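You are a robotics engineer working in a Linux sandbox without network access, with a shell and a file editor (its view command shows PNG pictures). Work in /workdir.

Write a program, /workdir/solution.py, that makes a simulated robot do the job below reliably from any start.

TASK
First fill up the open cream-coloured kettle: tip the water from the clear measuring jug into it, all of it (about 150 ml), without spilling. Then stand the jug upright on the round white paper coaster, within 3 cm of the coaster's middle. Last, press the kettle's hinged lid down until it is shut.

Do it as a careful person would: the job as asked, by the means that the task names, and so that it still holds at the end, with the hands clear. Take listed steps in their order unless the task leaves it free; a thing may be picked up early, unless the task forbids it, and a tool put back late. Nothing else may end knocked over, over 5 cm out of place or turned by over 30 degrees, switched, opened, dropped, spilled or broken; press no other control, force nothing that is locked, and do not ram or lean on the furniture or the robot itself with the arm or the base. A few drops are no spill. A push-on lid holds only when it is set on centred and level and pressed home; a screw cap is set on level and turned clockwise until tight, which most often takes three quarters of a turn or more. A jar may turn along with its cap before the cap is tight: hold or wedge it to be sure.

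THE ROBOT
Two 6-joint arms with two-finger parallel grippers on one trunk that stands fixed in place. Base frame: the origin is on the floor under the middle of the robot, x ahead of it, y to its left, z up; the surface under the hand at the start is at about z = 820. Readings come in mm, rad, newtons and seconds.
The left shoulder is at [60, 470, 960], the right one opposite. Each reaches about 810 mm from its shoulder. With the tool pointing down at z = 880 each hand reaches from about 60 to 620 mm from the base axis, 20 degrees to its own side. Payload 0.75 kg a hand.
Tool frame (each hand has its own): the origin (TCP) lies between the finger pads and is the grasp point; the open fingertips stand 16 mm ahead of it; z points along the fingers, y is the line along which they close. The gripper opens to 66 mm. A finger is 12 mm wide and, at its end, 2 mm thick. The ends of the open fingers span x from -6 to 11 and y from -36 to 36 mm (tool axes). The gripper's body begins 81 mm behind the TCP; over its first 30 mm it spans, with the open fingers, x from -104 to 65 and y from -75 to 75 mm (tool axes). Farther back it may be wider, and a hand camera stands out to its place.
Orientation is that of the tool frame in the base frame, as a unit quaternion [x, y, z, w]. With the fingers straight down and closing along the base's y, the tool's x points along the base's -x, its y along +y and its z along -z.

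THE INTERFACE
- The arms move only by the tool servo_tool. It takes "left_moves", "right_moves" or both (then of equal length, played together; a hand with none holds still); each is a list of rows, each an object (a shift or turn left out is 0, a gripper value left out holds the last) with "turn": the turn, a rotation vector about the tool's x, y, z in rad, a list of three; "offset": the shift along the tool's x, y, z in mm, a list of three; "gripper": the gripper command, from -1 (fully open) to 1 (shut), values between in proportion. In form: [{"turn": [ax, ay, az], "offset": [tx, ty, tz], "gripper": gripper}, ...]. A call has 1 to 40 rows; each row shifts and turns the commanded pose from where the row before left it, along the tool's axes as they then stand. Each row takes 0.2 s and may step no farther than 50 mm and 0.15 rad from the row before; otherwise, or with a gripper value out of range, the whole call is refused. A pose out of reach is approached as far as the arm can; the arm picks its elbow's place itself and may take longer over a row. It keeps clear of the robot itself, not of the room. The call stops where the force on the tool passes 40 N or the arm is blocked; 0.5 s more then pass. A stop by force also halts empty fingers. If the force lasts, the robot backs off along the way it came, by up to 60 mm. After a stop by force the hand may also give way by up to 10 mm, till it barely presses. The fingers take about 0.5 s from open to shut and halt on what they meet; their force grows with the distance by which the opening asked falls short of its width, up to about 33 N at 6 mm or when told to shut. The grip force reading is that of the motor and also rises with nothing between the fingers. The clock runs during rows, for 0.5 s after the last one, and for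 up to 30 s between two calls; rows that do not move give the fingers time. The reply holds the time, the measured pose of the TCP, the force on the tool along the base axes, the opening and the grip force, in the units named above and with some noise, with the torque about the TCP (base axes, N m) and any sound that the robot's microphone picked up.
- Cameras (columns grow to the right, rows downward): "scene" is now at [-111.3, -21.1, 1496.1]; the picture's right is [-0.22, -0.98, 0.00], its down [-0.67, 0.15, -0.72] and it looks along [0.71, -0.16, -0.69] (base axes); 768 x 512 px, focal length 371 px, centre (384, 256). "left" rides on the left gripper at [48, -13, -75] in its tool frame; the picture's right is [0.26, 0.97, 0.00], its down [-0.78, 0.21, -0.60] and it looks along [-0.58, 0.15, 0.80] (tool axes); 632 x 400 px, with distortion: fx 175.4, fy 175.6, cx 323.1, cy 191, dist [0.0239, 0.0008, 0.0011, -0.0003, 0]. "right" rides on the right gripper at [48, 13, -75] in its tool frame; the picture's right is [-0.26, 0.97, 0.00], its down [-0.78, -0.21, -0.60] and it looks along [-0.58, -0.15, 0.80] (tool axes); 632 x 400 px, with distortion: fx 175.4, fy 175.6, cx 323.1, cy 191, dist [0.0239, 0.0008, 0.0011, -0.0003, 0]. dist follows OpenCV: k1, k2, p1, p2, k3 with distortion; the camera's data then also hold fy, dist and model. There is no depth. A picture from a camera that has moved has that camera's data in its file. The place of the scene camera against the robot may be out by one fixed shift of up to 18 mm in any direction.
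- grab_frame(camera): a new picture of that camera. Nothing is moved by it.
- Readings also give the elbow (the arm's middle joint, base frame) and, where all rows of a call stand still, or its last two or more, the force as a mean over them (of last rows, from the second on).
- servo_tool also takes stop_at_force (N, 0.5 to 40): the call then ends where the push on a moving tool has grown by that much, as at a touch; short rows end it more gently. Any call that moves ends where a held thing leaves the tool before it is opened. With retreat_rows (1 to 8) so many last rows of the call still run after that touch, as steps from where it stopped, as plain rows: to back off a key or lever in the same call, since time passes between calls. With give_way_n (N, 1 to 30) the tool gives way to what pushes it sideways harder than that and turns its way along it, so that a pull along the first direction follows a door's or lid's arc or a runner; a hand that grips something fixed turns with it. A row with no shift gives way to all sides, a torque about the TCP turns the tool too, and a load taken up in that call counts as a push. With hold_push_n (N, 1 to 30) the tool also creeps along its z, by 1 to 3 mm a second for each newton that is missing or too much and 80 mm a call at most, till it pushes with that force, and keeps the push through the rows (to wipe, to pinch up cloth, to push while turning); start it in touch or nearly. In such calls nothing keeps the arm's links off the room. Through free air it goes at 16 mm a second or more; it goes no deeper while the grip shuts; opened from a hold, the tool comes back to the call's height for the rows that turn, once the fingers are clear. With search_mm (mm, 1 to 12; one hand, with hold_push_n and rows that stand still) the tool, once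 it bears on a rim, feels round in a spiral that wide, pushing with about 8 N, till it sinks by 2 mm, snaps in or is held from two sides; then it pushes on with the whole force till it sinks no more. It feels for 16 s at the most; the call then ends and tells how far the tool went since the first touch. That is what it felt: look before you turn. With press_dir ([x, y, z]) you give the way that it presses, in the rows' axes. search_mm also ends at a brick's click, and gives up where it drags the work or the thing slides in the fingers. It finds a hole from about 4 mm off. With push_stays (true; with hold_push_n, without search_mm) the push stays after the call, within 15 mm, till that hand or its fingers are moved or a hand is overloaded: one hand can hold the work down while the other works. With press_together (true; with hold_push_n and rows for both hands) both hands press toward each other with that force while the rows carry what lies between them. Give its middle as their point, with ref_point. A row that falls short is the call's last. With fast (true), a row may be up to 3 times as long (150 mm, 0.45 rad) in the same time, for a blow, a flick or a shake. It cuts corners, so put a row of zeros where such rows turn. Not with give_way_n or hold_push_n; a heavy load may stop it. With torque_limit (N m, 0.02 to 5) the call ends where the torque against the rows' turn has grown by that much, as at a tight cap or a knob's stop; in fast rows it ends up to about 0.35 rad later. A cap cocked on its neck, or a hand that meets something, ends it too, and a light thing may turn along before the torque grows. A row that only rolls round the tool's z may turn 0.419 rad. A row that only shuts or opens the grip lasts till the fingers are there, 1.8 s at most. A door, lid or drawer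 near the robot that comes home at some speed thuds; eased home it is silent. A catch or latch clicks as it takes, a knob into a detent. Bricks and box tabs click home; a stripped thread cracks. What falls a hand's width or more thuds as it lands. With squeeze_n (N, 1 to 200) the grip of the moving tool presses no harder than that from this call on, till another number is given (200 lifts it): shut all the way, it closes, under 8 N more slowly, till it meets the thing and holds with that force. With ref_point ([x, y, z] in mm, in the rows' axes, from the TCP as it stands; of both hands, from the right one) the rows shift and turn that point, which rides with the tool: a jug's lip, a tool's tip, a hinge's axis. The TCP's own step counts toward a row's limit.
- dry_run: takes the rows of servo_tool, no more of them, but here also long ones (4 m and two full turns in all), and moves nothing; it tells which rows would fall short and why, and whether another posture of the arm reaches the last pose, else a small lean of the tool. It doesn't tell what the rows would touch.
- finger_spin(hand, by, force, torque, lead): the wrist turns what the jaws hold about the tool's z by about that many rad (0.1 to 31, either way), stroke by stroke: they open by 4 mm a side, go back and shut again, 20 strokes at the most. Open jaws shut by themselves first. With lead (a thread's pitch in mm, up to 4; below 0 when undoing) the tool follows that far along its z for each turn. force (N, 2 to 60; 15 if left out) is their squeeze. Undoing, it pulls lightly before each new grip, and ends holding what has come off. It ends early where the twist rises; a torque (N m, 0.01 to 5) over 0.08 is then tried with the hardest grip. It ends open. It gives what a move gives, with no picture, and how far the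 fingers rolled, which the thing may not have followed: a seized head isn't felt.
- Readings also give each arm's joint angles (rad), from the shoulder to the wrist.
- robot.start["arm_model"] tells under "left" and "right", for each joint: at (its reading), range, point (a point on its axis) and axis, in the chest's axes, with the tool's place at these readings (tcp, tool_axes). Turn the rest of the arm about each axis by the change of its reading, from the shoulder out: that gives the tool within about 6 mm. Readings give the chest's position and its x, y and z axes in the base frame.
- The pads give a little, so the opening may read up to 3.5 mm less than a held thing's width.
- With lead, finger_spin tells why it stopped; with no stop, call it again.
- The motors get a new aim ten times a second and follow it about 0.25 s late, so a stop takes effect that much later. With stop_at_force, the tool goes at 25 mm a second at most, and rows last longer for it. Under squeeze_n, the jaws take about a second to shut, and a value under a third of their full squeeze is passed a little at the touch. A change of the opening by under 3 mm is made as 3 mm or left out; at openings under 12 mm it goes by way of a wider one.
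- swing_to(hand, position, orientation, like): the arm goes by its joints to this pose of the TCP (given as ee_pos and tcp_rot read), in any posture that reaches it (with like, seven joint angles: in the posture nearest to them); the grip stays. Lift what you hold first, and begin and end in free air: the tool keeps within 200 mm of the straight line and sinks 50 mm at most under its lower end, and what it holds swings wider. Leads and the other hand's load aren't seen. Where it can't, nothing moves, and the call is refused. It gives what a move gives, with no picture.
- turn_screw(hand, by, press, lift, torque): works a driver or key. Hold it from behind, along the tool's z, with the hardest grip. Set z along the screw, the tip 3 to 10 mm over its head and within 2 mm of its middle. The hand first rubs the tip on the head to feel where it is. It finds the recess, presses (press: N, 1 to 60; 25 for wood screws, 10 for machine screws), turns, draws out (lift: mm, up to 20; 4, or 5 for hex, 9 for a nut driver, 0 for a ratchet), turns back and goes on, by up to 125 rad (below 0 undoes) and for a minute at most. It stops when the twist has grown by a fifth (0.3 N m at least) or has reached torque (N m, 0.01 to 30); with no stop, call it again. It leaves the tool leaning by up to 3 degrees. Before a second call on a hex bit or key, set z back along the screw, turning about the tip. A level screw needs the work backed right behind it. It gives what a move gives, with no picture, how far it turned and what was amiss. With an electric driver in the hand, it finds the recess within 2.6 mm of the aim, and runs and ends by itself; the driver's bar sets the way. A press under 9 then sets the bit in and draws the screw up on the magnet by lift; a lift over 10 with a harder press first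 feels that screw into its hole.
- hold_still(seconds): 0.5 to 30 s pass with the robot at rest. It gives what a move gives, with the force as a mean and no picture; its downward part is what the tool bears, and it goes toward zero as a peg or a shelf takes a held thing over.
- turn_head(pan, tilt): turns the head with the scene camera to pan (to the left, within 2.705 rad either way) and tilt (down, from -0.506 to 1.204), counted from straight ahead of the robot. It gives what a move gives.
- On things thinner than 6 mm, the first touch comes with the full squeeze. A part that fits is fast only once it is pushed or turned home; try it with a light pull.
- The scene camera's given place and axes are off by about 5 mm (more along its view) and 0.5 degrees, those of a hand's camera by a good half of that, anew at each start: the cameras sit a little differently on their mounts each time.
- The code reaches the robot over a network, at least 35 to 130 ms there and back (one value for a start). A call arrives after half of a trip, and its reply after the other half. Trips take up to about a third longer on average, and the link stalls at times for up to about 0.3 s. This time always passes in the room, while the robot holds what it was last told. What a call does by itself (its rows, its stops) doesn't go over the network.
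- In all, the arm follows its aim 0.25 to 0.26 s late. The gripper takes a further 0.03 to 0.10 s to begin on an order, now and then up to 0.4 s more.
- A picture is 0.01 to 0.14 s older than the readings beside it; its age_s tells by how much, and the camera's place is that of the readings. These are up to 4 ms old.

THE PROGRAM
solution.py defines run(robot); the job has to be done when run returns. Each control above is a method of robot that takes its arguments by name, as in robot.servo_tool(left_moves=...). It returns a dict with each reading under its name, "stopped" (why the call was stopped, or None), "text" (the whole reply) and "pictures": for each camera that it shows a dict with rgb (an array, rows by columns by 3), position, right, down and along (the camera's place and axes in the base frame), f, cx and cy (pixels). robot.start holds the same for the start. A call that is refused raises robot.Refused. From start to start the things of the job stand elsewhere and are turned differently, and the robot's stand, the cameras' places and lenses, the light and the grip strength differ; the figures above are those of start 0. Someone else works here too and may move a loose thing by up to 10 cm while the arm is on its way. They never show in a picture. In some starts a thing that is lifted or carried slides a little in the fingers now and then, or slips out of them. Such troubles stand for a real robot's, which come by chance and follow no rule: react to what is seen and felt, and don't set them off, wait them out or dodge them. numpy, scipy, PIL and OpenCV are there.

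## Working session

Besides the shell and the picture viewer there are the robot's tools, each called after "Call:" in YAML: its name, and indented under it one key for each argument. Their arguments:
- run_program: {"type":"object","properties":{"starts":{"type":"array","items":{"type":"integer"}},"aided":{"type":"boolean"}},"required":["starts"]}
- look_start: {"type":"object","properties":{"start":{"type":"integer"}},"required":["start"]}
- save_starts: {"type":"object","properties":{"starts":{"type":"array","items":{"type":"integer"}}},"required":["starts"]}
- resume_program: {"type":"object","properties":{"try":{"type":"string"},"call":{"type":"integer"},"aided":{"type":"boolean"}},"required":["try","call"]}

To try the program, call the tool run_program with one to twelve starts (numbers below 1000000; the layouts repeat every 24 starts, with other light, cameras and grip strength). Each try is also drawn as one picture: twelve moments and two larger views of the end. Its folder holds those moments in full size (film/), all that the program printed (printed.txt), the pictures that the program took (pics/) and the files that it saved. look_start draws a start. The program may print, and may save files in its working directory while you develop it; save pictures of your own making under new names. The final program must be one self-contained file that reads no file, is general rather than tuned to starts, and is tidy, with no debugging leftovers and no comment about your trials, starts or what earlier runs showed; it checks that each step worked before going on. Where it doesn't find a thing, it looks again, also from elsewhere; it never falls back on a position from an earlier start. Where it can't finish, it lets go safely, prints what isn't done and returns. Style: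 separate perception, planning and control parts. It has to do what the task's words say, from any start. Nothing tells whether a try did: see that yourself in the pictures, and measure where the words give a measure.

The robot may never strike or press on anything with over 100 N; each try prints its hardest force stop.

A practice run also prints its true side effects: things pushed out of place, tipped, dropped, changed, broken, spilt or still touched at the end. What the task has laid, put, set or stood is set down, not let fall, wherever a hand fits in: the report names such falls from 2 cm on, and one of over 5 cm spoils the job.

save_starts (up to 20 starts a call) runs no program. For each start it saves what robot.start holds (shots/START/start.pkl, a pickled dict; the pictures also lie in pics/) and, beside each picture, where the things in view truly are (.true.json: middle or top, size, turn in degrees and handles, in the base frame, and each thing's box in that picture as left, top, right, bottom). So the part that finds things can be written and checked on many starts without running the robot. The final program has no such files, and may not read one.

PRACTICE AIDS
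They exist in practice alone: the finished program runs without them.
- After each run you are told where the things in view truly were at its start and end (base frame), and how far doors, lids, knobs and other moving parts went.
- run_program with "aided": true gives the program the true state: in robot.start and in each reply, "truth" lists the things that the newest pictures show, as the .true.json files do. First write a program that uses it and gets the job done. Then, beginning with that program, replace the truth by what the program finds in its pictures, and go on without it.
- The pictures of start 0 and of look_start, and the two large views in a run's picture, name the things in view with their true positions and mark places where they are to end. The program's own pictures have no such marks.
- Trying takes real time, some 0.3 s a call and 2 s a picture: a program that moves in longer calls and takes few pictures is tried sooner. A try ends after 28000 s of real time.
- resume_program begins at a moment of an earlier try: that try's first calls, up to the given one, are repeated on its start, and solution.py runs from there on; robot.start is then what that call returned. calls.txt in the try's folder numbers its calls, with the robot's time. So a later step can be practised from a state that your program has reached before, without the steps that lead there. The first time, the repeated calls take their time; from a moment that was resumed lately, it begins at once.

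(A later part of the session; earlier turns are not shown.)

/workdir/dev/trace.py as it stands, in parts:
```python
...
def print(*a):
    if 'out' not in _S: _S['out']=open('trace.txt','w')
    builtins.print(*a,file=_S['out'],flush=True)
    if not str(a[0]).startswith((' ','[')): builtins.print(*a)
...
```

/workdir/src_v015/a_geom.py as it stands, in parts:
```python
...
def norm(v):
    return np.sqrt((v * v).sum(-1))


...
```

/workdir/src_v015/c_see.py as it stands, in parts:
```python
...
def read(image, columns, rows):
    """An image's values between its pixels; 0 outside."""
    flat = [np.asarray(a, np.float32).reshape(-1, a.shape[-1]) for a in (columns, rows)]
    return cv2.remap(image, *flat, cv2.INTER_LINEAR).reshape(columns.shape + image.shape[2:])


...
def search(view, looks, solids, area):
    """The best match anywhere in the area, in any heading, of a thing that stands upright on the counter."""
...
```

Call:
run_program:
  starts: [980228,402261,564406,834167,46080,732841,392186,82035,247180,178541,585246,738247]
  aided: true

```text
start 980228: the program ran to its end; ended at 160 s after 84 calls; force stops 0; side effects: none; picture: runs/017_start980228/film.png
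truly, at the start (base frame, mm): measuring jug middle [369.0, 184.0, 892.0], turned -90.0 degrees; kettle middle [386.0, -123.0, 918.0], turned -15.0 degrees; right coaster top [602.0, 335.0, 820.0], turned -54.0 degrees; kettle lid middle [408.0, -128.0, 1076.0], turned to 81.8 degrees (shut 0.0, open 82.0); make-up mirror arm middle [432.0, 682.0, 1380.0], turned to 60.0 degrees (shut 0.0, open 60.0); cleaning cloth middle [347.0, 398.0, 823.0], its own corners [[237.0, 513.0, 823.0], [231.0, 295.0, 823.0], [451.0, 288.0, 823.0], [457.0, 506.0, 823.0]], 100% lying open; mug middle [530.0, 490.0, 867.0], turned -20.0 degrees; mirror cloth middle [347.0, 658.0, 823.0], its own corners [[237.0, 773.0, 823.0], [230.0, 556.0, 823.0], [450.0, 548.0, 823.0], [457.0, 765.0, 823.0]], 100% lying open; kettle switch middle [385.0, -223.0, 842.0], turned to 0.0 degrees (shut 0.0, open 14.0); make-up mirror middle [483.0, 652.0, 1480.0], turned to -0.0 degrees (shut 0.0, open 35.0); spent reed middle [650.0, -452.0, 917.0], turned -90.0 degrees
truly, at the end (base frame, mm): measuring jug middle [588.0, 324.0, 893.0], turned -142.0 degrees; kettle middle [386.0, -123.0, 918.0], turned -15.0 degrees; kettle lid middle [359.0, -115.0, 1019.0], turned to -0.0 degrees (shut 0.0, open 82.0); make-up mirror arm middle [432.0, 682.0, 1380.0], turned to 60.0 degrees (shut 0.0, open 60.0); cleaning cloth middle [347.0, 398.0, 823.0], its own corners [[237.0, 513.0, 823.0], [231.0, 295.0, 823.0], [451.0, 288.0, 823.0], [457.0, 506.0, 823.0]], 100% lying open; mug middle [530.0, 490.0, 867.0], turned -20.0 degrees; mirror cloth middle [347.0, 658.0, 823.0], its own corners [[237.0, 773.0, 823.0], [230.0, 556.0, 823.0], [450.0, 548.0, 823.0], [457.0, 765.0, 823.0]], 100% lying open;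 kettle switch middle [385.0, -223.0, 842.0], turned to 0.0 degrees (shut 0.0, open 14.0); make-up mirror middle [483.0, 652.0, 1480.0], turned to -0.0 degrees (shut 0.0, open 35.0); spent reed middle [650.0, -452.0, 917.0], turned -90.0 degrees
truly, parts that move: kettle lid turns from 0 (shut) to 82 (open) degrees: 81.8 at the start, -0 to 81.8 on the way, -0 at the end; make-up mirror arm turns from 0 (shut) to 60 (open) degrees: 60 at the start, 60 to 60 on the way, 60 at the end; kettle switch turns from 0 (shut) to 14 (open) degrees: 0 at the start, 0 to 0 on the way, 0 at the end; make-up mirror turns from 0 (shut) to 35 (open) degrees: -0 at the start, -0 to -0 on the way, -0 at the end; top linen drawer slides from 0 (shut) to 360 (open) mm: 0 at the start, 0 to 0 on the way, 0 at the end; small spray bottle trigger turns from 0 (shut) to 20 (open) degrees: -0 at the start, -0 to -0 on the way, -0 at the end; hair dryer switch slides from 0 (shut) to 16 (open) mm: -0 at the start, -0 to -0 on the way, -0 at the end
Done: fill the kettle
Done: stand the jug on the coaster
Done: shut the lid
Done: see that the jug is still on the coaster

start 402261: the program ran to its end; ended at 194 s after 107 calls; force stops 0; side effects: none; picture: runs/017_start402261/film.png
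truly, at the start (base frame, mm): measuring jug middle [490.0, 100.0, 892.0], turned -90.0 degrees; kettle middle [419.0, -171.0, 918.0], turned 45.0 degrees; right coaster top [625.0, 280.0, 820.0], turned -20.0 degrees; kettle lid middle [434.0, -155.0, 1076.0], turned to 81.8 degrees (shut 0.0, open 82.0); cleaning cloth middle [397.0, 348.0, 823.0], its own corners [[287.0, 463.0, 823.0], [281.0, 245.0, 823.0], [501.0, 238.0, 823.0], [507.0, 456.0, 823.0]], 100% lying open; mirror cloth middle [397.0, 608.0, 823.0], its own corners [[287.0, 723.0, 823.0], [280.0, 506.0, 823.0], [500.0, 498.0, 823.0], [507.0, 715.0, 823.0]], 100% lying open; mug middle [580.0, 440.0, 867.0], turned -20.0 degrees
truly, at the end (base frame, mm): measuring jug middle [621.0, 277.0, 893.0], turned -89.0 degrees; kettle middle [419.0, -171.0, 918.0], turned 45.0 degrees; right coaster top [625.0, 280.0, 820.0], turned -20.0 degrees; kettle lid middle [399.0, -190.0, 1019.0], turned to -0.0 degrees (shut 0.0, open 82.0); cleaning cloth middle [397.0, 348.0, 823.0], its own corners [[287.0, 463.0, 823.0], [281.0, 245.0, 823.0], [501.0, 238.0, 823.0], [507.0, 456.0, 823.0]], 100% lying open; mirror cloth middle [397.0, 608.0, 823.0], its own corners [[287.0, 723.0, 823.0], [280.0, 506.0, 823.0], [500.0, 498.0, 823.0], [507.0, 715.0, 823.0]], 100% lying open; mug middle [580.0, 440.0, 867.0], turned -20.0 degrees
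truly, parts that move: kettle lid turns from 0 (shut) to 82 (open) degrees: 81.8 at the start, -0 to 81.8 on the way, -0 at the end; kettle switch turns from 0 (shut) to 14 (open) degrees: 0 at the start, 0 to 0 on the way, 0 at the end; top linen drawer slides from 0 (shut) to 360 (open) mm: 0 at the start, 0 to 0 on the way, 0 at the end; small spray bottle trigger turns from 0 (shut) to 20 (open) degrees: -0 at the start, -0 to -0 on the way, -0 at the end; hair dryer switch slides from 0 (shut) to 16 (open) mm: -0 at the start, -0 to -0 on the way, -0 at the end
Done: fill the kettle
Done: stand the jug on the coaster
Done: shut the lid
Done: see that the jug is still on the coaster

start 564406: the program ran to its end; ended at 193 s after 111 calls; force stops 0; side effects: none; picture: runs/017_start564406/film.png
truly, at the start (base frame, mm): measuring jug middle [277.0, 132.0, 892.0], turned -90.0 degrees; kettle middle [403.0, -117.0, 918.0], turned 75.0 degrees; right coaster top [482.0, 206.0, 820.0], turned -56.0 degrees; kettle lid middle [409.0, -96.0, 1076.0], turned to 81.8 degrees (shut 0.0, open 82.0); cleaning cloth middle [347.0, 398.0, 823.0], its own corners [[237.0, 513.0, 823.0], [231.0, 295.0, 823.0], [451.0, 288.0, 823.0], [457.0, 506.0, 823.0]], 100% lying open; mug middle [530.0, 490.0, 867.0], turned -20.0 degrees; mirror cloth middle [347.0, 658.0, 823.0], its own corners [[237.0, 773.0, 823.0], [230.0, 556.0, 823.0], [450.0, 548.0, 823.0], [457.0, 765.0, 823.0]], 100% lying open; spent reed middle [650.0, -452.0, 917.0], turned -90.0 degrees
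truly, at the end (base frame, mm): measuring jug middle [480.0, 196.0, 893.0], turned -91.0 degrees; kettle middle [403.0, -117.0, 918.0], turned 75.0 degrees; right coaster top [482.0, 206.0, 820.0], turned -56.0 degrees; kettle lid middle [395.0, -144.0, 1019.0], turned to -0.0 degrees (shut 0.0, open 82.0); cleaning cloth middle [347.0, 398.0, 823.0], its own corners [[237.0, 513.0, 823.0], [231.0, 295.0, 823.0], [451.0, 288.0, 823.0], [457.0, 506.0, 823.0]], 100% lying open; mug middle [530.0, 490.0, 867.0], turned -20.0 degrees; mirror cloth middle [347.0, 658.0, 823.0], its own corners [[237.0, 773.0, 823.0], [230.0, 556.0, 823.0], [450.0, 548.0, 823.0], [457.0, 765.0, 823.0]], 100% lying open; spent reed middle [650.0, -452.0, 917.0], turned -90.0 degrees
truly, parts that move: kettle lid turns from 0 (shut) to 82 (open) degrees: 81.8 at the start, -0 to 81.8 on the way, -0 at the end; kettle switch turns from 0 (shut) to 14 (open) degrees: 0 at the start, 0 to 0 on the way, 0 at the end; make-up mirror arm turns from 0 (shut) to 60 (open) degrees: 60 at the start, 60 to 60 on the way, 60 at the end; make-up mirror turns from 0 (shut) to 35 (open) degrees: -0 at the start, -0 to -0 on the way, -0 at the end; hair dryer switch slides from 0 (shut) to 16 (open) mm: -0 at the start, -0 to -0 on the way, -0 at the end; small spray bottle trigger turns from 0 (shut) to 20 (open) degrees: -0 at the start, -0 to -0 on the way, -0 at the end
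Done: fill the kettle
Done: stand the jug on the coaster
Done: shut the lid
Done: see that the jug is still on the coaster

start 834167: the program ran to its end; ended at 202 s after 112 calls; force stops 0; side effects: none; picture: runs/017_start834167/film.png
truly, at the start (base frame, mm): measuring jug middle [407.0, 139.0, 892.0], turned -90.0 degrees; kettle middle [390.0, -128.0, 918.0], turned 109.0 degrees; kettle lid middle [382.0, -108.0, 1076.0], turned to 81.8 degrees (shut 0.0, open 82.0); cleaning cloth middle [397.0, 348.0, 823.0], its own corners [[287.0, 463.0, 823.0], [281.0, 245.0, 823.0], [501.0, 238.0, 823.0], [507.0, 456.0, 823.0]], 100% lying open; mirror cloth middle [397.0, 608.0, 823.0], its own corners [[287.0, 723.0, 823.0], [280.0, 506.0, 823.0], [500.0, 498.0, 823.0], [507.0, 715.0, 823.0]], 100% lying open; mug middle [580.0, 440.0, 867.0], turned -20.0 degrees
truly, at the end (base frame, mm): measuring jug middle [543.0, 139.0, 893.0], turned -89.0 degrees; kettle middle [390.0, -128.0, 918.0], turned 109.0 degrees; kettle lid middle [398.0, -155.0, 1019.0], turned to -0.0 degrees (shut 0.0, open 82.0); cleaning cloth middle [397.0, 348.0, 823.0], its own corners [[287.0, 463.0, 823.0], [281.0, 245.0, 823.0], [501.0, 238.0, 823.0], [507.0, 456.0, 823.0]], 100% lying open; mirror cloth middle [397.0, 608.0, 823.0], its own corners [[287.0, 723.0, 823.0], [280.0, 506.0, 823.0], [500.0, 498.0, 823.0], [507.0, 715.0, 823.0]], 100% lying open; mug middle [580.0, 440.0, 867.0], turned -20.0 degrees
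truly, parts that move: kettle lid turns from 0 (shut) to 82 (open) degrees: 81.8 at the start, -0 to 81.8 on the way, -0 at the end; kettle switch turns from 0 (shut) to 14 (open) degrees: 0 at the start, 0 to 0 on the way, 0 at the end; top linen drawer slides from 0 (shut) to 360 (open) mm: 0 at the start, 0 to 0 on the way, 0 at the end; make-up mirror arm turns from 0 (shut) to 60 (open) degrees: 60 at the start, 60 to 60 on the way, 60 at the end; make-up mirror turns from 0 (shut) to 35 (open) degrees: -0 at the start, -0 to -0 on the way, -0 at the end; small spray bottle trigger turns from 0 (shut) to 20 (open) degrees: -0 at the start, -0 to -0 on the way, -0 at the end
Done: fill the kettle
Done: stand the jug on the coaster
Done: shut the lid
Done: see that the jug is still on the coaster

start 46080: the program ran to its end; ended at 189 s after 102 calls; force stops 0; side effects: none; picture: runs/017_start46080/film.png
truly, at the start (base frame, mm): measuring jug middle [370.0, 144.0, 892.0], turned -90.0 degrees; kettle middle [475.0, -147.0, 918.0], turned 11.0 degrees; right coaster top [661.0, 212.0, 820.0], turned -172.0 degrees; kettle lid middle [496.0, -143.0, 1076.0], turned to 81.8 degrees (shut 0.0, open 82.0); cleaning cloth middle [447.0, 348.0, 823.0], its own corners [[337.0, 463.0, 823.0], [331.0, 245.0, 823.0], [551.0, 238.0, 823.0], [557.0, 456.0, 823.0]], 100% lying open; mirror cloth middle [447.0, 608.0, 823.0], its own corners [[337.0, 723.0, 823.0], [330.0, 506.0, 823.0], [550.0, 498.0, 823.0], [557.0, 715.0, 823.0]], 100% lying open; mug middle [630.0, 440.0, 867.0], turned -20.0 degrees
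truly, at the end (base frame, mm): measuring jug middle [662.0, 203.0, 893.0], turned -90.0 degrees; kettle middle [475.0, -147.0, 918.0], turned 11.0 degrees; kettle lid middle [447.0, -152.0, 1019.0], turned to -0.0 degrees (shut 0.0, open 82.0); cleaning cloth middle [447.0, 348.0, 823.0], its own corners [[337.0, 463.0, 823.0], [331.0, 245.0, 823.0], [551.0, 238.0, 823.0], [557.0, 456.0, 823.0]], 100% lying open; mirror cloth middle [447.0, 608.0, 823.0], its own corners [[337.0, 723.0, 823.0], [330.0, 506.0, 823.0], [550.0, 498.0, 823.0], [557.0, 715.0, 823.0]], 100% lying open; mug middle [630.0, 440.0, 867.0], turned -20.0 degrees
truly, parts that move: kettle lid turns from 0 (shut) to 82 (open) degrees: 81.8 at the start, -0 to 81.8 on the way, -0 at the end; top linen drawer slides from 0 (shut) to 360 (open) mm: 0 at the start, 0 to 0 on the way, 0 at the end; make-up mirror arm turns from 0 (shut) to 60 (open) degrees: 60 at the start, 60 to 60 on the way, 60 at the end; make-up mirror turns from 0 (shut) to 35 (open) degrees: -0 at the start, -0 to -0 on the way, -0 at the end; kettle switch turns from 0 (shut) to 14 (open) degrees: 0 at the start, 0 to 0 on the way, 0 at the end; small spray bottle trigger turns from 0 (shut) to 20 (open) degrees: -0 at the start, -0 to -0 on the way, -0 at the end
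Done: fill the kettle
Done: stand the jug on the coaster
Done: shut the lid
Done: see that the jug is still on the coaster

start 732841: the program ran to its end; ended at 197 s after 101 calls; force stops 0; side effects: none; picture: runs/017_start732841/film.png
truly, at the start (base frame, mm): measuring jug middle [467.0, 21.0, 892.0], turned -90.0 degrees; kettle middle [489.0, -226.0, 918.0], turned 104.0 degrees; right coaster top [716.0, 202.0, 820.0], turned -161.0 degrees; kettle lid middle [483.0, -205.0, 1076.0], turned to 81.8 degrees (shut 0.0, open 82.0); make-up mirror arm middle [532.0, 582.0, 1380.0], turned to 60.0 degrees (shut 0.0, open 60.0); mirror cloth middle [447.0, 558.0, 823.0], its own corners [[337.0, 673.0, 823.0], [330.0, 456.0, 823.0], [550.0, 448.0, 823.0], [557.0, 665.0, 823.0]], 100% lying open; cleaning cloth middle [447.0, 298.0, 823.0], its own corners [[337.0, 413.0, 823.0], [331.0, 195.0, 823.0], [551.0, 188.0, 823.0], [557.0, 406.0, 823.0]], 100% lying open; make-up mirror middle [583.0, 552.0, 1480.0], turned to -0.0 degrees (shut 0.0, open 35.0); mug middle [630.0, 390.0, 867.0], turned -20.0 degrees
truly, at the end (base frame, mm): measuring jug middle [704.0, 190.0, 893.0], turned -140.0 degrees; kettle middle [489.0, -226.0, 918.0], turned 104.0 degrees; kettle lid middle [496.0, -253.0, 1019.0], turned to -0.0 degrees (shut 0.0, open 82.0); make-up mirror arm middle [532.0, 582.0, 1380.0], turned to 60.0 degrees (shut 0.0, open 60.0); mirror cloth middle [447.0, 558.0, 823.0], its own corners [[337.0, 673.0, 823.0], [330.0, 456.0, 823.0], [550.0, 448.0, 823.0], [557.0, 665.0, 823.0]], 100% lying open; cleaning cloth middle [447.0, 298.0, 823.0], its own corners [[337.0, 413.0, 823.0], [331.0, 195.0, 823.0], [551.0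, 188.0, 823.0], [557.0, 406.0, 823.0]], 100% lying open; make-up mirror middle [583.0, 552.0, 1480.0], turned to -0.0 degrees (shut 0.0, open 35.0); mug middle [630.0, 390.0, 867.0], turned -20.0 degrees
truly, parts that move: kettle lid turns from 0 (shut) to 82 (open) degrees: 81.8 at the start, -0 to 81.8 on the way, -0 at the end; make-up mirror arm turns from 0 (shut) to 60 (open) degrees: 60 at the start, 60 to 60 on the way, 60 at the end; make-up mirror turns from 0 (shut) to 35 (open) degrees: -0 at the start, -0 to -0 on the way, -0 at the end; kettle switch turns from 0 (shut) to 14 (open) degrees: 0 at the start, 0 to 0 on the way, 0 at the end; top linen drawer slides from 0 (shut) to 360 (open) mm: 0 at the start, 0 to 0 on the way, 0 at the end; hair dryer switch slides from 0 (shut) to 16 (open) mm: -0 at the start, -0 to -0 on the way, -0 at the end; small spray bottle trigger turns from 0 (shut) to 20 (open) degrees: -0 at the start, -0 to -0 on the way, -0 at the end
Done: fill the kettle
Done: stand the jug on the coaster
Done: shut the lid
Done: see that the jug is still on the coaster

start 392186: the program ran to its end; ended at 142 s after 76 calls; force stops 0; side effects: none; picture: runs/017_start392186/film.png
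truly, at the start (base frame, mm): measuring jug middle [270.0, 165.0, 892.0], turned -90.0 degrees; kettle middle [377.0, -82.0, 918.0], turned 19.0 degrees; right coaster top [479.0, 226.0, 820.0], turned 112.0 degrees; kettle lid middle [397.0, -74.0, 1076.0], turned to 81.8 degrees (shut 0.0, open 82.0); cleaning cloth middle [347.0, 398.0, 823.0], its own corners [[237.0, 513.0, 823.0], [231.0, 295.0, 823.0], [451.0, 288.0, 823.0], [457.0, 506.0, 823.0]], 100% lying open; mug middle [530.0, 490.0, 867.0], turned -20.0 degrees; mirror cloth middle [347.0, 658.0, 823.0], its own corners [[237.0, 773.0, 823.0], [230.0, 556.0, 823.0], [450.0, 548.0, 823.0], [457.0, 765.0, 823.0]], 100% lying open; spent reed middle [650.0, -452.0, 917.0], turned -90.0 degrees
truly, at the end (base frame, mm): measuring jug middle [477.0, 225.0, 893.0], turned -178.0 degrees; kettle middle [377.0, -82.0, 918.0], turned 19.0 degrees; kettle lid middle [350.0, -90.0, 1019.0], turned to -0.0 degrees (shut 0.0, open 82.0); cleaning cloth middle [347.0, 398.0, 823.0], its own corners [[237.0, 513.0, 823.0], [231.0, 295.0, 823.0], [451.0, 288.0, 823.0], [457.0, 506.0, 823.0]], 100% lying open; mug middle [530.0, 490.0, 867.0], turned -20.0 degrees; mirror cloth middle [347.0, 658.0, 823.0], its own corners [[237.0, 773.0, 823.0], [230.0, 556.0, 823.0], [450.0, 548.0, 823.0], [457.0, 765.0, 823.0]], 100% lying open; spent reed middle [650.0, -452.0, 917.0], turned -90.0 degrees
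truly, parts that move: kettle lid turns from 0 (shut) to 82 (open) degrees: 81.8 at the start, -0 to 81.8 on the way, -0 at the end; kettle switch turns from 0 (shut) to 14 (open) degrees: 0 at the start, 0 to 0 on the way, 0 at the end; hair dryer switch slides from 0 (shut) to 16 (open) mm: -0 at the start, -0 to -0 on the way, -0 at the end; top linen drawer slides from 0 (shut) to 360 (open) mm: 0 at the start, 0 to 0 on the way, 0 at the end; make-up mirror turns from 0 (shut) to 35 (open) degrees: -0 at the start, -0 to -0 on the way, -0 at the end; small spray bottle trigger turns from 0 (shut) to 20 (open) degrees: -0 at the start, -0 to -0 on the way, -0 at the end
Done: fill the kettle
Done: stand the jug on the coaster
Done: shut the lid
Done: see that the jug is still on the coaster

start 82035: the program ran to its end; ended at 140 s after 74 calls; force stops 0; side effects: none; picture: runs/017_start82035/film.png
truly, at the start (base frame, mm): measuring jug middle [337.0, 170.0, 892.0], turned -90.0 degrees; kettle middle [377.0, -73.0, 918.0], turned -72.0 degrees; right coaster top [585.0, 259.0, 820.0], turned 146.0 degrees; kettle lid middle [384.0, -93.0, 1076.0], turned to 81.8 degrees (shut 0.0, open 82.0); cleaning cloth middle [347.0, 398.0, 823.0], its own corners [[237.0, 513.0, 823.0], [231.0, 295.0, 823.0], [451.0, 288.0, 823.0], [457.0, 506.0, 823.0]], 100% lying open; mug middle [530.0, 490.0, 867.0], turned -20.0 degrees; mirror cloth middle [347.0, 658.0, 823.0], its own corners [[237.0, 773.0, 823.0], [230.0, 556.0, 823.0], [450.0, 548.0, 823.0], [457.0, 765.0, 823.0]], 100% lying open; spent reed middle [650.0, -452.0, 917.0], turned -90.0 degrees
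truly, at the end (base frame, mm): measuring jug middle [572.0, 247.0, 893.0], turned -161.0 degrees; kettle middle [377.0, -73.0, 918.0], turned -72.0 degrees; right coaster top [587.0, 255.0, 820.0], turned 146.0 degrees; kettle lid middle [369.0, -46.0, 1019.0], turned to -0.0 degrees (shut 0.0, open 82.0); cleaning cloth middle [347.0, 398.0, 823.0], its own corners [[237.0, 513.0, 823.0], [231.0, 295.0, 823.0], [451.0, 288.0, 823.0], [457.0, 506.0, 823.0]], 100% lying open; mug middle [530.0, 490.0, 867.0], turned -20.0 degrees; mirror cloth middle [347.0, 658.0, 823.0], its own corners [[237.0, 773.0, 823.0], [230.0, 556.0, 823.0], [450.0, 548.0, 823.0], [457.0, 765.0, 823.0]], 100% lying open; spent reed middle [650.0, -452.0, 917.0], turned -90.0 degrees
truly, parts that move: kettle lid turns from 0 (shut) to 82 (open) degrees: 81.8 at the start, -0 to 81.8 on the way, -0 at the end; kettle switch turns from 0 (shut) to 14 (open) degrees: 0 at the start, 0 to 0 on the way, 0 at the end; small spray bottle trigger turns from 0 (shut) to 20 (open) degrees: -0 at the start, -0 to -0 on the way, -0 at the end; top linen drawer slides from 0 (shut) to 360 (open) mm: 0 at the start, 0 to 0 on the way, 0 at the end; make-up mirror turns from 0 (shut) to 35 (open) degrees: -0 at the start, -0 to -0 on the way, -0 at the end; hair dryer switch slides from 0 (shut) to 16 (open) mm: -0 at the start, -0 to -0 on the way, -0 at the end
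Done: fill the kettle
Done: stand the jug on the coaster
Done: shut the lid
Done: see that the jug is still on the coaster

start 247180: the program ran to its end; ended at 202 s after 110 calls; force stops 0; side effects: none; picture: runs/017_start247180/film.png
truly, at the start (base frame, mm): measuring jug middle [361.0, 112.0, 892.0], turned -90.0 degrees; kettle middle [407.0, -145.0, 918.0], turned 44.0 degrees; right coaster top [662.0, 180.0, 820.0], turned -148.0 degrees; kettle lid middle [422.0, -130.0, 1076.0], turned to 81.8 degrees (shut 0.0, open 82.0); cleaning cloth middle [447.0, 348.0, 823.0], its own corners [[337.0, 463.0, 823.0], [331.0, 245.0, 823.0], [551.0, 238.0, 823.0], [557.0, 456.0, 823.0]], 100% lying open; mirror cloth middle [447.0, 608.0, 823.0], its own corners [[337.0, 723.0, 823.0], [330.0, 506.0, 823.0], [550.0, 498.0, 823.0], [557.0, 715.0, 823.0]], 100% lying open; mug middle [630.0, 440.0, 867.0], turned -20.0 degrees
truly, at the end (base frame, mm): measuring jug middle [662.0, 170.0, 893.0], turned -100.0 degrees; kettle middle [407.0, -145.0, 918.0], turned 44.0 degrees; kettle lid middle [386.0, -164.0, 1019.0], turned to -0.0 degrees (shut 0.0, open 82.0); cleaning cloth middle [447.0, 348.0, 823.0], its own corners [[337.0, 463.0, 823.0], [331.0, 245.0, 823.0], [551.0, 238.0, 823.0], [557.0, 456.0, 823.0]], 100% lying open; mirror cloth middle [447.0, 608.0, 823.0], its own corners [[337.0, 723.0, 823.0], [330.0, 506.0, 823.0], [550.0, 498.0, 823.0], [557.0, 715.0, 823.0]], 100% lying open; mug middle [630.0, 440.0, 867.0], turned -20.0 degrees
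truly, parts that move: kettle lid turns from 0 (shut) to 82 (open) degrees: 81.8 at the start, -0 to 81.8 on the way, -0 at the end; kettle switch turns from 0 (shut) to 14 (open) degrees: 0 at the start, 0 to 0 on the way, 0 at the end; make-up mirror arm turns from 0 (shut) to 60 (open) degrees: 60 at the start, 60 to 60 on the way, 60 at the end; top linen drawer slides from 0 (shut) to 360 (open) mm: 0 at the start, 0 to 0 on the way, 0 at the end; make-up mirror turns from 0 (shut) to 35 (open) degrees: -0 at the start, -0 to -0 on the way, -0 at the end; small spray bottle trigger turns from 0 (shut) to 20 (open) degrees: -0 at the start, -0 to -0 on the way, -0 at the end; hair dryer switch slides from 0 (shut) to 16 (open) mm: -0 at the start, -0 to -0 on the way, -0 at the end
Done: fill the kettle
Done: stand the jug on the coaster
Done: shut the lid
Done: see that the jug is still on the coaster

start 178541: the program ran to its end; ended at 152 s after 78 calls; force stops 0; side effects: none; picture: runs/017_start178541/film.png
truly, at the start (base frame, mm): measuring jug middle [379.0, 81.0, 892.0], turned -90.0 degrees; kettle middle [390.0, -161.0, 918.0], turned -64.0 degrees; right coaster top [596.0, 175.0, 820.0], turned 179.0 degrees; kettle lid middle [400.0, -180.0, 1076.0], turned to 81.8 degrees (shut 0.0, open 82.0); make-up mirror arm middle [482.0, 582.0, 1380.0], turned to 60.0 degrees (shut 0.0, open 60.0); mirror cloth middle [397.0, 558.0, 823.0], its own corners [[287.0, 673.0, 823.0], [280.0, 456.0, 823.0], [500.0, 448.0, 823.0], [507.0, 665.0, 823.0]], 100% lying open; cleaning cloth middle [397.0, 298.0, 823.0], its own corners [[287.0, 413.0, 823.0], [281.0, 195.0, 823.0], [501.0, 188.0, 823.0], [507.0, 406.0, 823.0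]], 100% lying open; kettle switch middle [314.0, -225.0, 842.0], turned to 0.0 degrees (shut 0.0, open 14.0); mug middle [580.0, 390.0, 867.0], turned -20.0 degrees
truly, at the end (base frame, mm): measuring jug middle [592.0, 163.0, 893.0], turned -166.0 degrees; kettle middle [390.0, -161.0, 918.0], turned -64.0 degrees; kettle lid middle [378.0, -136.0, 1019.0], turned to -0.0 degrees (shut 0.0, open 82.0); make-up mirror arm middle [482.0, 582.0, 1380.0], turned to 60.0 degrees (shut 0.0, open 60.0); mirror cloth middle [397.0, 558.0, 823.0], its own corners [[287.0, 673.0, 823.0], [280.0, 456.0, 823.0], [500.0, 448.0, 823.0], [507.0, 665.0, 823.0]], 100% lying open; cleaning cloth middle [397.0, 298.0, 823.0], its own corners [[287.0, 413.0, 823.0], [281.0, 195.0, 823.0], [501.0, 188.0, 823.0], [507.0, 406.0, 823.0]], 100% lying open; kettle switch middle [314.0, -225.0, 842.0], turned to 0.0 degrees (shut 0.0, open 14.0); mug middle [580.0, 390.0, 867.0], turned -20.0 degrees
truly, parts that move: kettle lid turns from 0 (shut) to 82 (open) degrees: 81.8 at the start, -0 to 81.8 on the way, -0 at the end; make-up mirror arm turns from 0 (shut) to 60 (open) degrees: 60 at the start, 60 to 60 on the way, 60 at the end; kettle switch turns from 0 (shut) to 14 (open) degrees: 0 at the start, 0 to 0 on the way, 0 at the end; top linen drawer slides from 0 (shut) to 360 (open) mm: 0 at the start, 0 to 0 on the way, 0 at the end; small spray bottle trigger turns from 0 (shut) to 20 (open) degrees: -0 at the start, -0 to -0 on the way, -0 at the end; hair dryer switch slides from 0 (shut) to 16 (open) mm: -0 at the start, -0 to -0 on the way, -0 at the end; make-up mirror turns from 0 (shut) to 35 (open) degrees: -0 at the start, -0 to -0 on the way, -0 at the end
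Done: fill the kettle
Done: stand the jug on the coaster
Done: shut the lid
Done: see that the jug is still on the coaster

start 585246: the program ran to its end; ended at 192 s after 103 calls; force stops 0; side effects: none; picture: runs/017_start585246/film.png
truly, at the start (base frame, mm): measuring jug middle [423.0, 180.0, 892.0], turned -90.0 degrees; kettle middle [373.0, -79.0, 918.0], turned -47.0 degrees; right coaster top [594.0, 316.0, 820.0], turned 2.0 degrees; kettle lid middle [388.0, -94.0, 1076.0], turned to 81.8 degrees (shut 0.0, open 82.0); cleaning cloth middle [397.0, 398.0, 823.0], its own corners [[287.0, 513.0, 823.0], [281.0, 295.0, 823.0], [501.0, 288.0, 823.0], [507.0, 506.0, 823.0]], 100% lying open; mirror cloth middle [397.0, 658.0, 823.0], its own corners [[287.0, 773.0, 823.0], [280.0, 556.0, 823.0], [500.0, 548.0, 823.0], [507.0, 765.0, 823.0]], 100% lying open; mug middle [580.0, 490.0, 867.0], turned -20.0 degrees; kettle switch middle [319.0, -163.0, 842.0], turned to 0.0 degrees (shut 0.0, open 14.0)
truly, at the end (base frame, mm): measuring jug middle [584.0, 322.0, 893.0], turned -174.0 degrees; kettle middle [373.0, -79.0, 918.0], turned -47.0 degrees; right coaster top [594.0, 316.0, 820.0], turned 2.0 degrees; kettle lid middle [354.0, -58.0, 1019.0], turned to -0.0 degrees (shut 0.0, open 82.0); cleaning cloth middle [397.0, 398.0, 823.0], its own corners [[287.0, 513.0, 823.0], [281.0, 295.0, 823.0], [501.0, 288.0, 823.0], [507.0, 506.0, 823.0]], 100% lying open; mirror cloth middle [397.0, 658.0, 823.0], its own corners [[287.0, 773.0, 823.0], [280.0, 556.0, 823.0], [500.0, 548.0, 823.0], [507.0, 765.0, 823.0]], 100% lying open; mug middle [580.0, 490.0, 867.0], turned -20.0 degrees; kettle switch middle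 [319.0, -163.0, 842.0], turned to 0.0 degrees (shut 0.0, open 14.0)
truly, parts that move: kettle lid turns from 0 (shut) to 82 (open) degrees: 81.8 at the start, -0 to 81.8 on the way, -0 at the end; kettle switch turns from 0 (shut) to 14 (open) degrees: 0 at the start, 0 to 0 on the way, 0 at the end; top linen drawer slides from 0 (shut) to 360 (open) mm: 0 at the start, 0 to 0 on the way, 0 at the end; small spray bottle trigger turns from 0 (shut) to 20 (open) degrees: -0 at the start, -0 to -0 on the way, -0 at the end; hair dryer switch slides from 0 (shut) to 16 (open) mm: -0 at the start, -0 to -0 on the way, -0 at the end
Done: fill the kettle
Done: stand the jug on the coaster
Done: shut the lid
Done: see that the jug is still on the coaster

start 738247: the program ran to its end; ended at 180 s after 101 calls; force stops 0; side effects: none; picture: runs/017_start738247/film.png
truly, at the start (base frame, mm): measuring jug middle [325.0, 31.0, 892.0], turned -90.0 degrees; kettle middle [516.0, -170.0, 918.0], turned 3.0 degrees; right coaster top [571.0, 193.0, 820.0], turned 81.0 degrees; kettle lid middle [538.0, -169.0, 1076.0], turned to 81.8 degrees (shut 0.0, open 82.0); mirror cloth middle [397.0, 558.0, 823.0], its own corners [[287.0, 673.0, 823.0], [280.0, 456.0, 823.0], [500.0, 448.0, 823.0], [507.0, 665.0, 823.0]], 100% lying open; cleaning cloth middle [397.0, 298.0, 823.0], its own corners [[287.0, 413.0, 823.0], [281.0, 195.0, 823.0], [501.0, 188.0, 823.0], [507.0, 406.0, 823.0]], 100% lying open; mug middle [580.0, 390.0, 867.0], turned -20.0 degrees; kettle switch middle [545.0, -266.0, 842.0], turned to 0.0 degrees (shut 0.0, open 14.0)
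truly, at the end (base frame, mm): measuring jug middle [568.0, 185.0, 893.0], turned -100.0 degrees; kettle middle [516.0, -170.0, 918.0], turned 3.0 degrees; right coaster top [571.0, 193.0, 820.0], turned 81.0 degrees; kettle lid middle [488.0, -171.0, 1019.0], turned to -0.0 degrees (shut 0.0, open 82.0); mirror cloth middle [397.0, 558.0, 823.0], its own corners [[287.0, 673.0, 823.0], [280.0, 456.0, 823.0], [500.0, 448.0, 823.0], [507.0, 665.0, 823.0]], 100% lying open; cleaning cloth middle [397.0, 298.0, 823.0], its own corners [[287.0, 413.0, 823.0], [281.0, 195.0, 823.0], [501.0, 188.0, 823.0], [507.0, 406.0, 823.0]], 100% lying open; mug middle [580.0, 390.0, 867.0], turned -20.0 degrees
truly, parts that move: kettle lid turns from 0 (shut) to 82 (open) degrees: 81.8 at the start, -0 to 81.8 on the way, -0 at the end; kettle switch turns from 0 (shut) to 14 (open) degrees: 0 at the start, 0 to 0 on the way, 0 at the end; make-up mirror arm turns from 0 (shut) to 60 (open) degrees: 60 at the start, 60 to 60 on the way, 60 at the end; make-up mirror turns from 0 (shut) to 35 (open) degrees: -0 at the start, -0 to -0 on the way, -0 at the end; small spray bottle trigger turns from 0 (shut) to 20 (open) degrees: -0 at the start, -0 to -0 on the way, -0 at the end; hair dryer switch slides from 0 (shut) to 16 (open) mm: -0 at the start, -0 to -0 on the way, -0 at the end; top linen drawer slides from 0 (shut) to 360 (open) mm: 0 at the start, 0 to 0 on the way, 0 at the end
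Done: fill the kettle
Done: stand the jug on the coaster
Done: shut the lid
Done: see that the jug is still on the coaster
```

```bash
cd /workdir; cat > dev/k9.py <<'E'
import re,glob,sys,numpy as np
for D in sorted(glob.glob('/workdir/runs/'+sys.argv[1])):
    t=open(D+'/trace.txt').read().split('\n'); out=[]; last=None; g=None; big=0; lips=[]; qs=[]; errs=[]
    for l in t:
        m=re.search(r'world K .* J (\[.*?\]|None) C .*TRUE (\[.*?\]) (\[.*?\])',l)
        if m:
            J=np.array(eval(m.group(3)))
            if m.group(1)!='None' and last is not None and np.hypot(*(J-last)[:2])>6: out.append('jug moved %s'%(J-last))
            last=J if m.group(1)!='None' else None
        if '] take' in l: g=None; last=None
        m=re.search(r'grip (\[.*?\]) w (.*)',l)
        if m:
            n=np.array(eval(m.group(1)))
            if g is not None: big=max(big,np.linalg.norm(n-g))
            g=n
        m=re.search(r'locate \w+ x\d q(\S+)',l)
        if m: qs.append(float(m.group(1)))
        if 'CHANGED' in l and not l.strip().startswith('1 '): out.append('CHG@'+l.split()[0])
    print(D.split('/')[-1],'grip step max %.0f'%big,'min q %.2f'%min(qs),out)
E
python3 dev/k9.py '01[5-7]_*'
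```

```text
015_start101 grip step max 4 min q 0.40 []
015_start102 grip step max 5 min q 0.23 ['CHG@60']
015_start103 grip step max 7 min q 0.24 []
015_start104 grip step max 3 min q 0.38 []
015_start105 grip step max 7 min q 0.36 ['CHG@21']
015_start106 grip step max 4 min q 0.42 ['CHG@19', 'CHG@89']
015_start12 grip step max 8 min q 0.37 ['CHG@93']
015_start14 grip step max 4 min q 0.37 []
015_start18 grip step max 5 min q 0.43 ['CHG@58']
015_start19 grip step max 9 min q 0.37 ['CHG@17']
015_start21 grip step max 3 min q 0.34 []
015_start22 grip step max 3 min q 0.55 []
016_start200 grip step max 6 min q 0.34 []
016_start201 grip step max 7 min q 0.46 ['CHG@20']
016_start202 grip step max 4 min q 0.43 ['CHG@18']
016_start203 grip step max 4 min q 0.41 []
016_start204 grip step max 9 min q 0.33 []
016_start205 grip step max 4 min q 0.33 ['CHG@32', 'CHG@128']
016_start206 grip step max 4 min q 0.28 []
016_start207 grip step max 4 min q 0.45 []
016_start208 grip step max 8 min q 0.38 []
016_start209 grip step max 6 min q 0.43 []
016_start210 grip step max 7 min q 0.41 ['CHG@51']
016_start211 grip step max 4 min q 0.36 ['CHG@20']
017_start178541 grip step max 5 min q 0.37 []
017_start247180 grip step max 5 min q 0.38 []
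017_start392186 grip step max 7 min q 0.40 []
017_start402261 grip step max 4 min q 0.38 []
017_start46080 grip step max 4 min q 0.26 []
017_start564406 grip step max 5 min q 0.36 []
017_start585246 grip step max 8 min q 0.24 ['CHG@59']
017_start732841 grip step max 4 min q 0.28 []
017_start738247 grip step max 4 min q 0.41 []
017_start82035 grip step max 6 min q 0.35 []
017_start834167 grip step max 2 min q 0.35 ['CHG@24']
017_start980228 grip step max 4 min q 0.40 []
```

```bash
cd /workdir; for d in runs/01[5-7]_*; do awk -v d=$(basename $d) '/^\[/{tag=$0} /locate .* q0\.(2|3[0-3])/{print d, "|", tag, "|", $0; getline; print "        ", $0}' $d/trace.txt; done | cut -c1-200
```

```text
015_start102 | [48 t79.8] carry  |       50 locate jug x1 q0.28 [2.4, 3.1, 1.3, 1.7, -2.0, -0.3]
                 grip [-98.6, -8.6, 99.2] w 4.5
015_start102 | [75 t140.5] travel ('left', [519.0, 418.0, 990.0], [0.11, -0.76, -0.64]) |       78 locate jug x1 q0.33 [-13.4, -3.3, 8.8, 5.3, 4.1, -1.5]
               78 locate jug x1 q0.28 [-7.7, -2.7, 4.7, 4.8, 3.3, -3.4]
015_start102 | [75 t140.5] travel ('left', [519.0, 418.0, 990.0], [0.11, -0.76, -0.64]) |       78 locate jug x1 q0.23 [-0.2, -6.2, 2.4, 4.9, 3.3, -4.4]
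               78 locate jug x1 q0.29 [-6.8, -4.5, 3.9, 4.9, 3.3, -3.2]
015_start102 | [75 t140.5] travel ('left', [519.0, 418.0, 990.0], [0.11, -0.76, -0.64]) |       78 locate jug x1 q0.31 [-12.7, -0.9, 5.5, 4.6, 2.9, -2.8]
               78 locate jug x1 q0.27 [-11.1, -4.0, 4.7, 4.7, 3.0, -2.1]
015_start102 | [78 t146.3] steer_in  |       92 locate jug x1 q0.33 [2.3, -4.9, -0.3, -2.3, -0.1, 0.3]
                 grip [-94.2, -5.4, 88.6] w 9.2
015_start103 | [74 t119.6] carry  |       79 locate jug x1 q0.24 [0.8, -1.4, 1.0, -0.0, -0.3, -0.0]
                 TRUE jug-belief [-18.1, 4.7, -13.2, -0.6, 9.8, 1.0] z 19.8 tilt 10.0
016_start204 | [46 t74.1] travel ('left', [534.0, 44.0, 1061.0], [0.16, -0.83, -0.53]) |       61 locate jug x2 q0.33 [-0.6, -1.0, -0.1, -0.3, -0.2, 0.5]
               62 follow right err [-1.6, -0.6, -0.2, -0.1, -0.4, -0.1] lag [2.0, -1.0, 7.0] F [-15.0, -4.0, -6.0] w 4.1
016_start204 | [46 t74.1] travel ('left', [534.0, 44.0, 1061.0], [0.16, -0.83, -0.53]) |       65 locate jug x2 q0.33 [-3.5, -3.2, 1.9, 0.1, 0.2, 0.0]
               66 follow right err [0.4, -0.3, 2.0, 0.5, -0.0, 0.2] lag [2.0, -1.0, 6.0] F [-15.0, -4.0, -7.0] w 4.1
016_start205 | [115 t199.7] carry  |       121 locate jug x1 q0.33 [0.2, -1.4, -0.8, 0.0, -0.1, 0.1]
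         [121 t208.6] touch_down 
016_start206 | [28 t41.0] travel ('left', [527.0, 183.0, 985.0], [-0.26, -0.97, -0.03]) |       31 locate jug x1 q0.28 [-0.9, -1.1, -2.2, 0.0, -0.1, -0.6]
               31 locate jug x1 q0.30 [-0.7, -3.1, -1.8, 0.0, -0.2, -0.6]
016_start206 | [28 t41.0] travel ('left', [527.0, 183.0, 985.0], [-0.26, -0.97, -0.03]) |       31 locate jug x1 q0.33 [-2.6, -4.9, -2.0, 0.1, 0.1, -0.4]
               31 locate jug x1 q0.32 [-3.3, -5.3, -1.7, 0.1, 0.1, -0.0]
017_start46080 | [1 t0.0] travel ('right', [262.0, 67.0, 943.0], [0.98, 0.02, -0.21]) |       4 locate jug x1 q0.33 [-6.5, 4.6, -10.7, 0.3, -1.3, 1.7]
               4 locate jug x1 q0.31 [-8.7, 3.3, -11.8, 1.1, -0.8, 1.6]
017_start46080 | [1 t0.0] travel ('right', [262.0, 67.0, 943.0], [0.98, 0.02, -0.21]) |       4 locate jug x1 q0.27 [-1.1, 8.8, -7.7, 0.5, -0.3, 0.6]
               4 locate jug x1 q0.26 [-4.3, 7.7, -5.3, 0.5, 0.5, -0.0]
017_start46080 | [1 t0.0] travel ('right', [262.0, 67.0, 943.0], [0.98, 0.02, -0.21]) |       4 locate jug x1 q0.27 [-2.9, 6.1, -7.3, 1.1, 0.4, 0.7]
         [4 t8.7] take right g[1]
017_start585246 | [48 t80.7] carry  |       50 locate jug x1 q0.32 [-1.1, -0.2, 2.0, 1.9, -2.2, -0.0]
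                 grip [-91.1, -20.1, 91.6] w 4.6
017_start585246 | [74 t140.7] travel ('left', [508.0, 439.0, 990.0], [0.02, -0.77, -0.64]) |       77 locate jug x1 q0.24 [-3.2, -9.0, 1.1, 2.7, 2.4, -0.0]
               77 locate jug x1 q0.25 [-14.7, -9.9, -1.4, 2.0, 0.1, 2.4]
017_start585246 | [74 t140.7] travel ('left', [508.0, 439.0, 990.0], [0.02, -0.77, -0.64]) |       77 locate jug x1 q0.27 [-3.0, -10.5, 1.2, 2.9, 2.6, 0.3]
               77 locate jug x1 q0.34 [-6.3, -7.5, 0.6, 2.3, 1.8, 0.2]
017_start585246 | [74 t140.7] travel ('left', [508.0, 439.0, 990.0], [0.02, -0.77, -0.64]) |       77 locate jug x1 q0.28 [-6.7, -7.7, 0.7, 2.4, 1.5, 0.3]
         [77 t146.5] take left g[3]
017_start585246 | [77 t146.5] steer_in  |       88 locate jug x1 q0.31 [0.2, -2.6, -0.6, -1.5, 0.0, 0.7]
                 grip [-92.9, -8.9, 90.3] w 8.6
017_start585246 | [77 t146.5] steer_in  |       90 locate jug x1 q0.32 [1.3, -1.9, -2.9, -0.7, 2.6, 0.4]
                 grip [-94.3, -7.0, 93.2] w 8.6
017_start585246 | [90 t171.2] carry  |       92 locate jug x1 q0.29 [1.3, 2.5, -4.5, 1.0, 1.3, 1.8]
                 grip [-95.8, -9.3, 97.7] w 8.1
017_start732841 | [74 t137.3] carry  |       77 locate jug x1 q0.28 [-2.4, -1.9, -5.7, 0.9, -0.3, -1.3]
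                 TRUE jug-belief [-4.4, 4.7, -0.7, 0.6, 0.9, -0.6] z 50.3 tilt 2.0
```

```bash
cd /workdir/dev; cat bench.py; cat k6.py
```

```text
from ld import *
def cases(pattern,what=None):
    for D in sorted(glob.glob('/workdir/runs/'+pattern)):
        L=pickle.load(open(D+'/log.pkl','rb'));F=pickle.load(open(D+'/fits.pkl','rb'))
        for f in F:
            if what and f['what'] not in what: continue
            f=dict(f);f['run']=D.split('/')[-1];f['pics']=[L[s[0]][3]['pictures'][s[1]] for s,_,_ in f['views']];T={}
            for x in L[:f['n']+1]: T.update({t['name']:t for t in x[3].get('truth') or []})
            f['T']=T;yield f
def views_of(f):
    out=[]
    for p,(s,pose,clear) in zip(f['pics'],f['views']):
        v=View(p);v.pose=pose.copy();v.clear=np.unpackbits(clear)[:v.clear.size].reshape(v.clear.shape).copy();out.append(v)
    return out
def args_of(f):
    looks=JUG_LOOKS if f['what']=='jug' else kettle_looks(f['opening'])
    return looks,f['pose'],f['pivot'],f['doubt'],[solid(kettle_looks(f['opening']).opaque,f['kettle'])]*f['solids']
def d6(f,P,Q=None):
    pv=inverse(f['pose'])@shift(f['pivot']);return gap_between((f['pose'] if Q is None else Q)@pv,P@pv)*[1,1,1,57.3,57.3,57.3]
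# perturbation benchmark for first bearings
from bench import *
R=[r for p in (0,1) for r in pickle.load(open(f'refs{p}.pkl','rb'))]
def trials(kind,reps,scale):
    rng=np.random.default_rng(1)
    for r in R:
        if kind=='jug' and not(r['tag']=='reach_for_jug' and r['qq'][0]>0.36): continue
        if kind=='kettle' and not(r['what']=='kettle' and r['qq'][1]>0.45): continue
        for k in range(reps):
            Tt=inverse(r['M'])@r['T']   # true tool
            dq=rng.normal(size=6)*np.array([.8,.6,.6,2,1.8,2.5])*DEG*scale
            e=gap_between(tool_pose(r['h'],r['q']),tool_pose(r['h'],r['q']+dq))+np.r_[rng.normal(size=3)*[8,8,5]*scale**.5,0,0,0]
            Tb=nudged(Tt,-e);rel=rng.normal(size=4)*[3,3,3*DEG,1.5*DEG]
            yield r,Tt,Tb,shift([rel[0],rel[1],0])@r['K']@turn(2,rel[3]),e
_V={}
def view_for(r,Tb):
    key=(r['run'],r['n'])
    if key not in _V:
        _V.clear();v=View(r['pic']);v.clear=np.unpackbits(r['clear'])[:v.clear.size].reshape(v.clear.shape).copy();_V[key]=v,v.pose.copy()
    v,P=_V[key];v.pose=Tb@inverse(r['T'])@P;return v
def loc(views,things,pivot,doubt,starts,stiff=100,size=120,base=0,off=0):
    spread=np.repeat(doubt,3)
    def moved(c): return shift(pivot)@twist(c)@shift(-pivot)
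    def improved(change,blurs):
        ms=[(Match(v,l,p if change is None else moved(change)@p,s),p) for l,p,s in things for v in views]
        length=sum(m.length for m,_ in ms);st=3+length/stiff
        def on(c,b):
            M=moved(c);return sum(m.pixels(M@p,b) for m,p in ms)
        change=best_change(on,spread,blurs,st,size,change);px=on(change,blurs[-1])
        return change,px/max(length,150),px-base*length-st*((change/spread)**2).sum()
    fits=[improved(improved(None,b)[0],(2,1,.7)) for b in starts]
    if off:
        for c in np.r_[np.eye(6)[:3],-np.eye(6)[:3]]*spread*off: fits.append(improved(improved(c,(6,3,1.5))[0],(2,1,.7)))
    c,q,s=max(fits,key=lambda f:f[2]);return moved(c),q
S0=((6,3,1.5),(3.5,2,1),(2,1));S1=((16,9,5,3),(10,6,3),(6,3,1.5),(3.5,2,1))
def things(r,K,both):
    kl=kettle_looks(LID_OPEN)
    if r['what']=='kettle': return [(kl,K,[])]
    return [(JUG_LOOKS,r['J'],[solid(kl.opaque,K)])]+[(kl,K,[])]*both
def two(v,r,K,Tb,doubt,starts,both=1,**k):
    M,q=loc([v],things(r,K,both),place(Tb),doubt,starts,**k);t=things(r,K,0)[0]
    M2,q=loc([v],[(t[0],M@t[1],t[2])],place(Tb),NUDGED_DOUBT,S0[1:]);return M2@M,q
def best_of(*fits): return max(fits,key=lambda f:f[1])
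V=dict(v0=lambda v,r,K,Tb:loc([v],things(r,K,0),place(Tb),(13,.06),S0),
 wide=lambda v,r,K,Tb:loc([v],things(r,K,0),place(Tb),(20,.08),S1),
 wide2=lambda v,r,K,Tb:two(v,r,K,Tb,(22,.09),S1,0),
 both=lambda v,r,K,Tb:two(v,r,K,Tb,(20,.08),S1),
 both_s=lambda v,r,K,Tb:two(v,r,K,Tb,(20,.08),S1,stiff=200),
 both0=lambda v,r,K,Tb:two(v,r,K,Tb,(20,.08),S0),
 big=lambda v,r,K,Tb:two(v,r,K,Tb,(22,.09),S1+((2,1),),size=250),
 big2=lambda v,r,K,Tb:two(v,r,K,Tb,(22,.09),((12,6,3),(8,4,2),(6,3,1.5),(4,2,1),(3,1.5),(2,1)),size=200,stiff=150),
 b25=lambda v,r,K,Tb:two(v,r,K,Tb,(22,.09),S1,base=.25,stiff=150),
 off=lambda v,r,K,Tb:two(v,r,K,Tb,(22,.09),S1[1:3],base=.25,stiff=150,off=1.2),
 )
if __name__=='__main__':
    kind,reps,scale=sys.argv[1],int(sys.argv[2]),float(sys.argv[3])
    for name in sys.argv[4:]:
        res=[];t=time.time()
        for r,Tt,Tb,K,e in trials(kind,reps,scale):
            M,q=V[name](view_for(r,Tb),r,K,Tb)
            P=r['J']@shift([HANDLE_X,0,100]) if kind=='jug' else r['K']@shift([0,0,197])
            d=gap_between(inverse(Tt)@P,inverse(Tb)@M@P)
            res.append((norm(d[:3]),norm(d[3:])/DEG,q,norm(e[:3]),r['run'],r['n']))
        a=np.array([x[:4] for x in res]);bad=(a[:,0]>14)|(a[:,1]>8)
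        print(name,len(a),'bad',bad.sum(),'median',np.median(a,0).round(2),'t',round((time.time()-t)/len(a),2))
        print('    ',[(x[4][2:],x[5],int(x[3]),int(x[0]),round(float(x[2]),2)) for x,b in zip(res,bad) if b][:14],flush=True)
```

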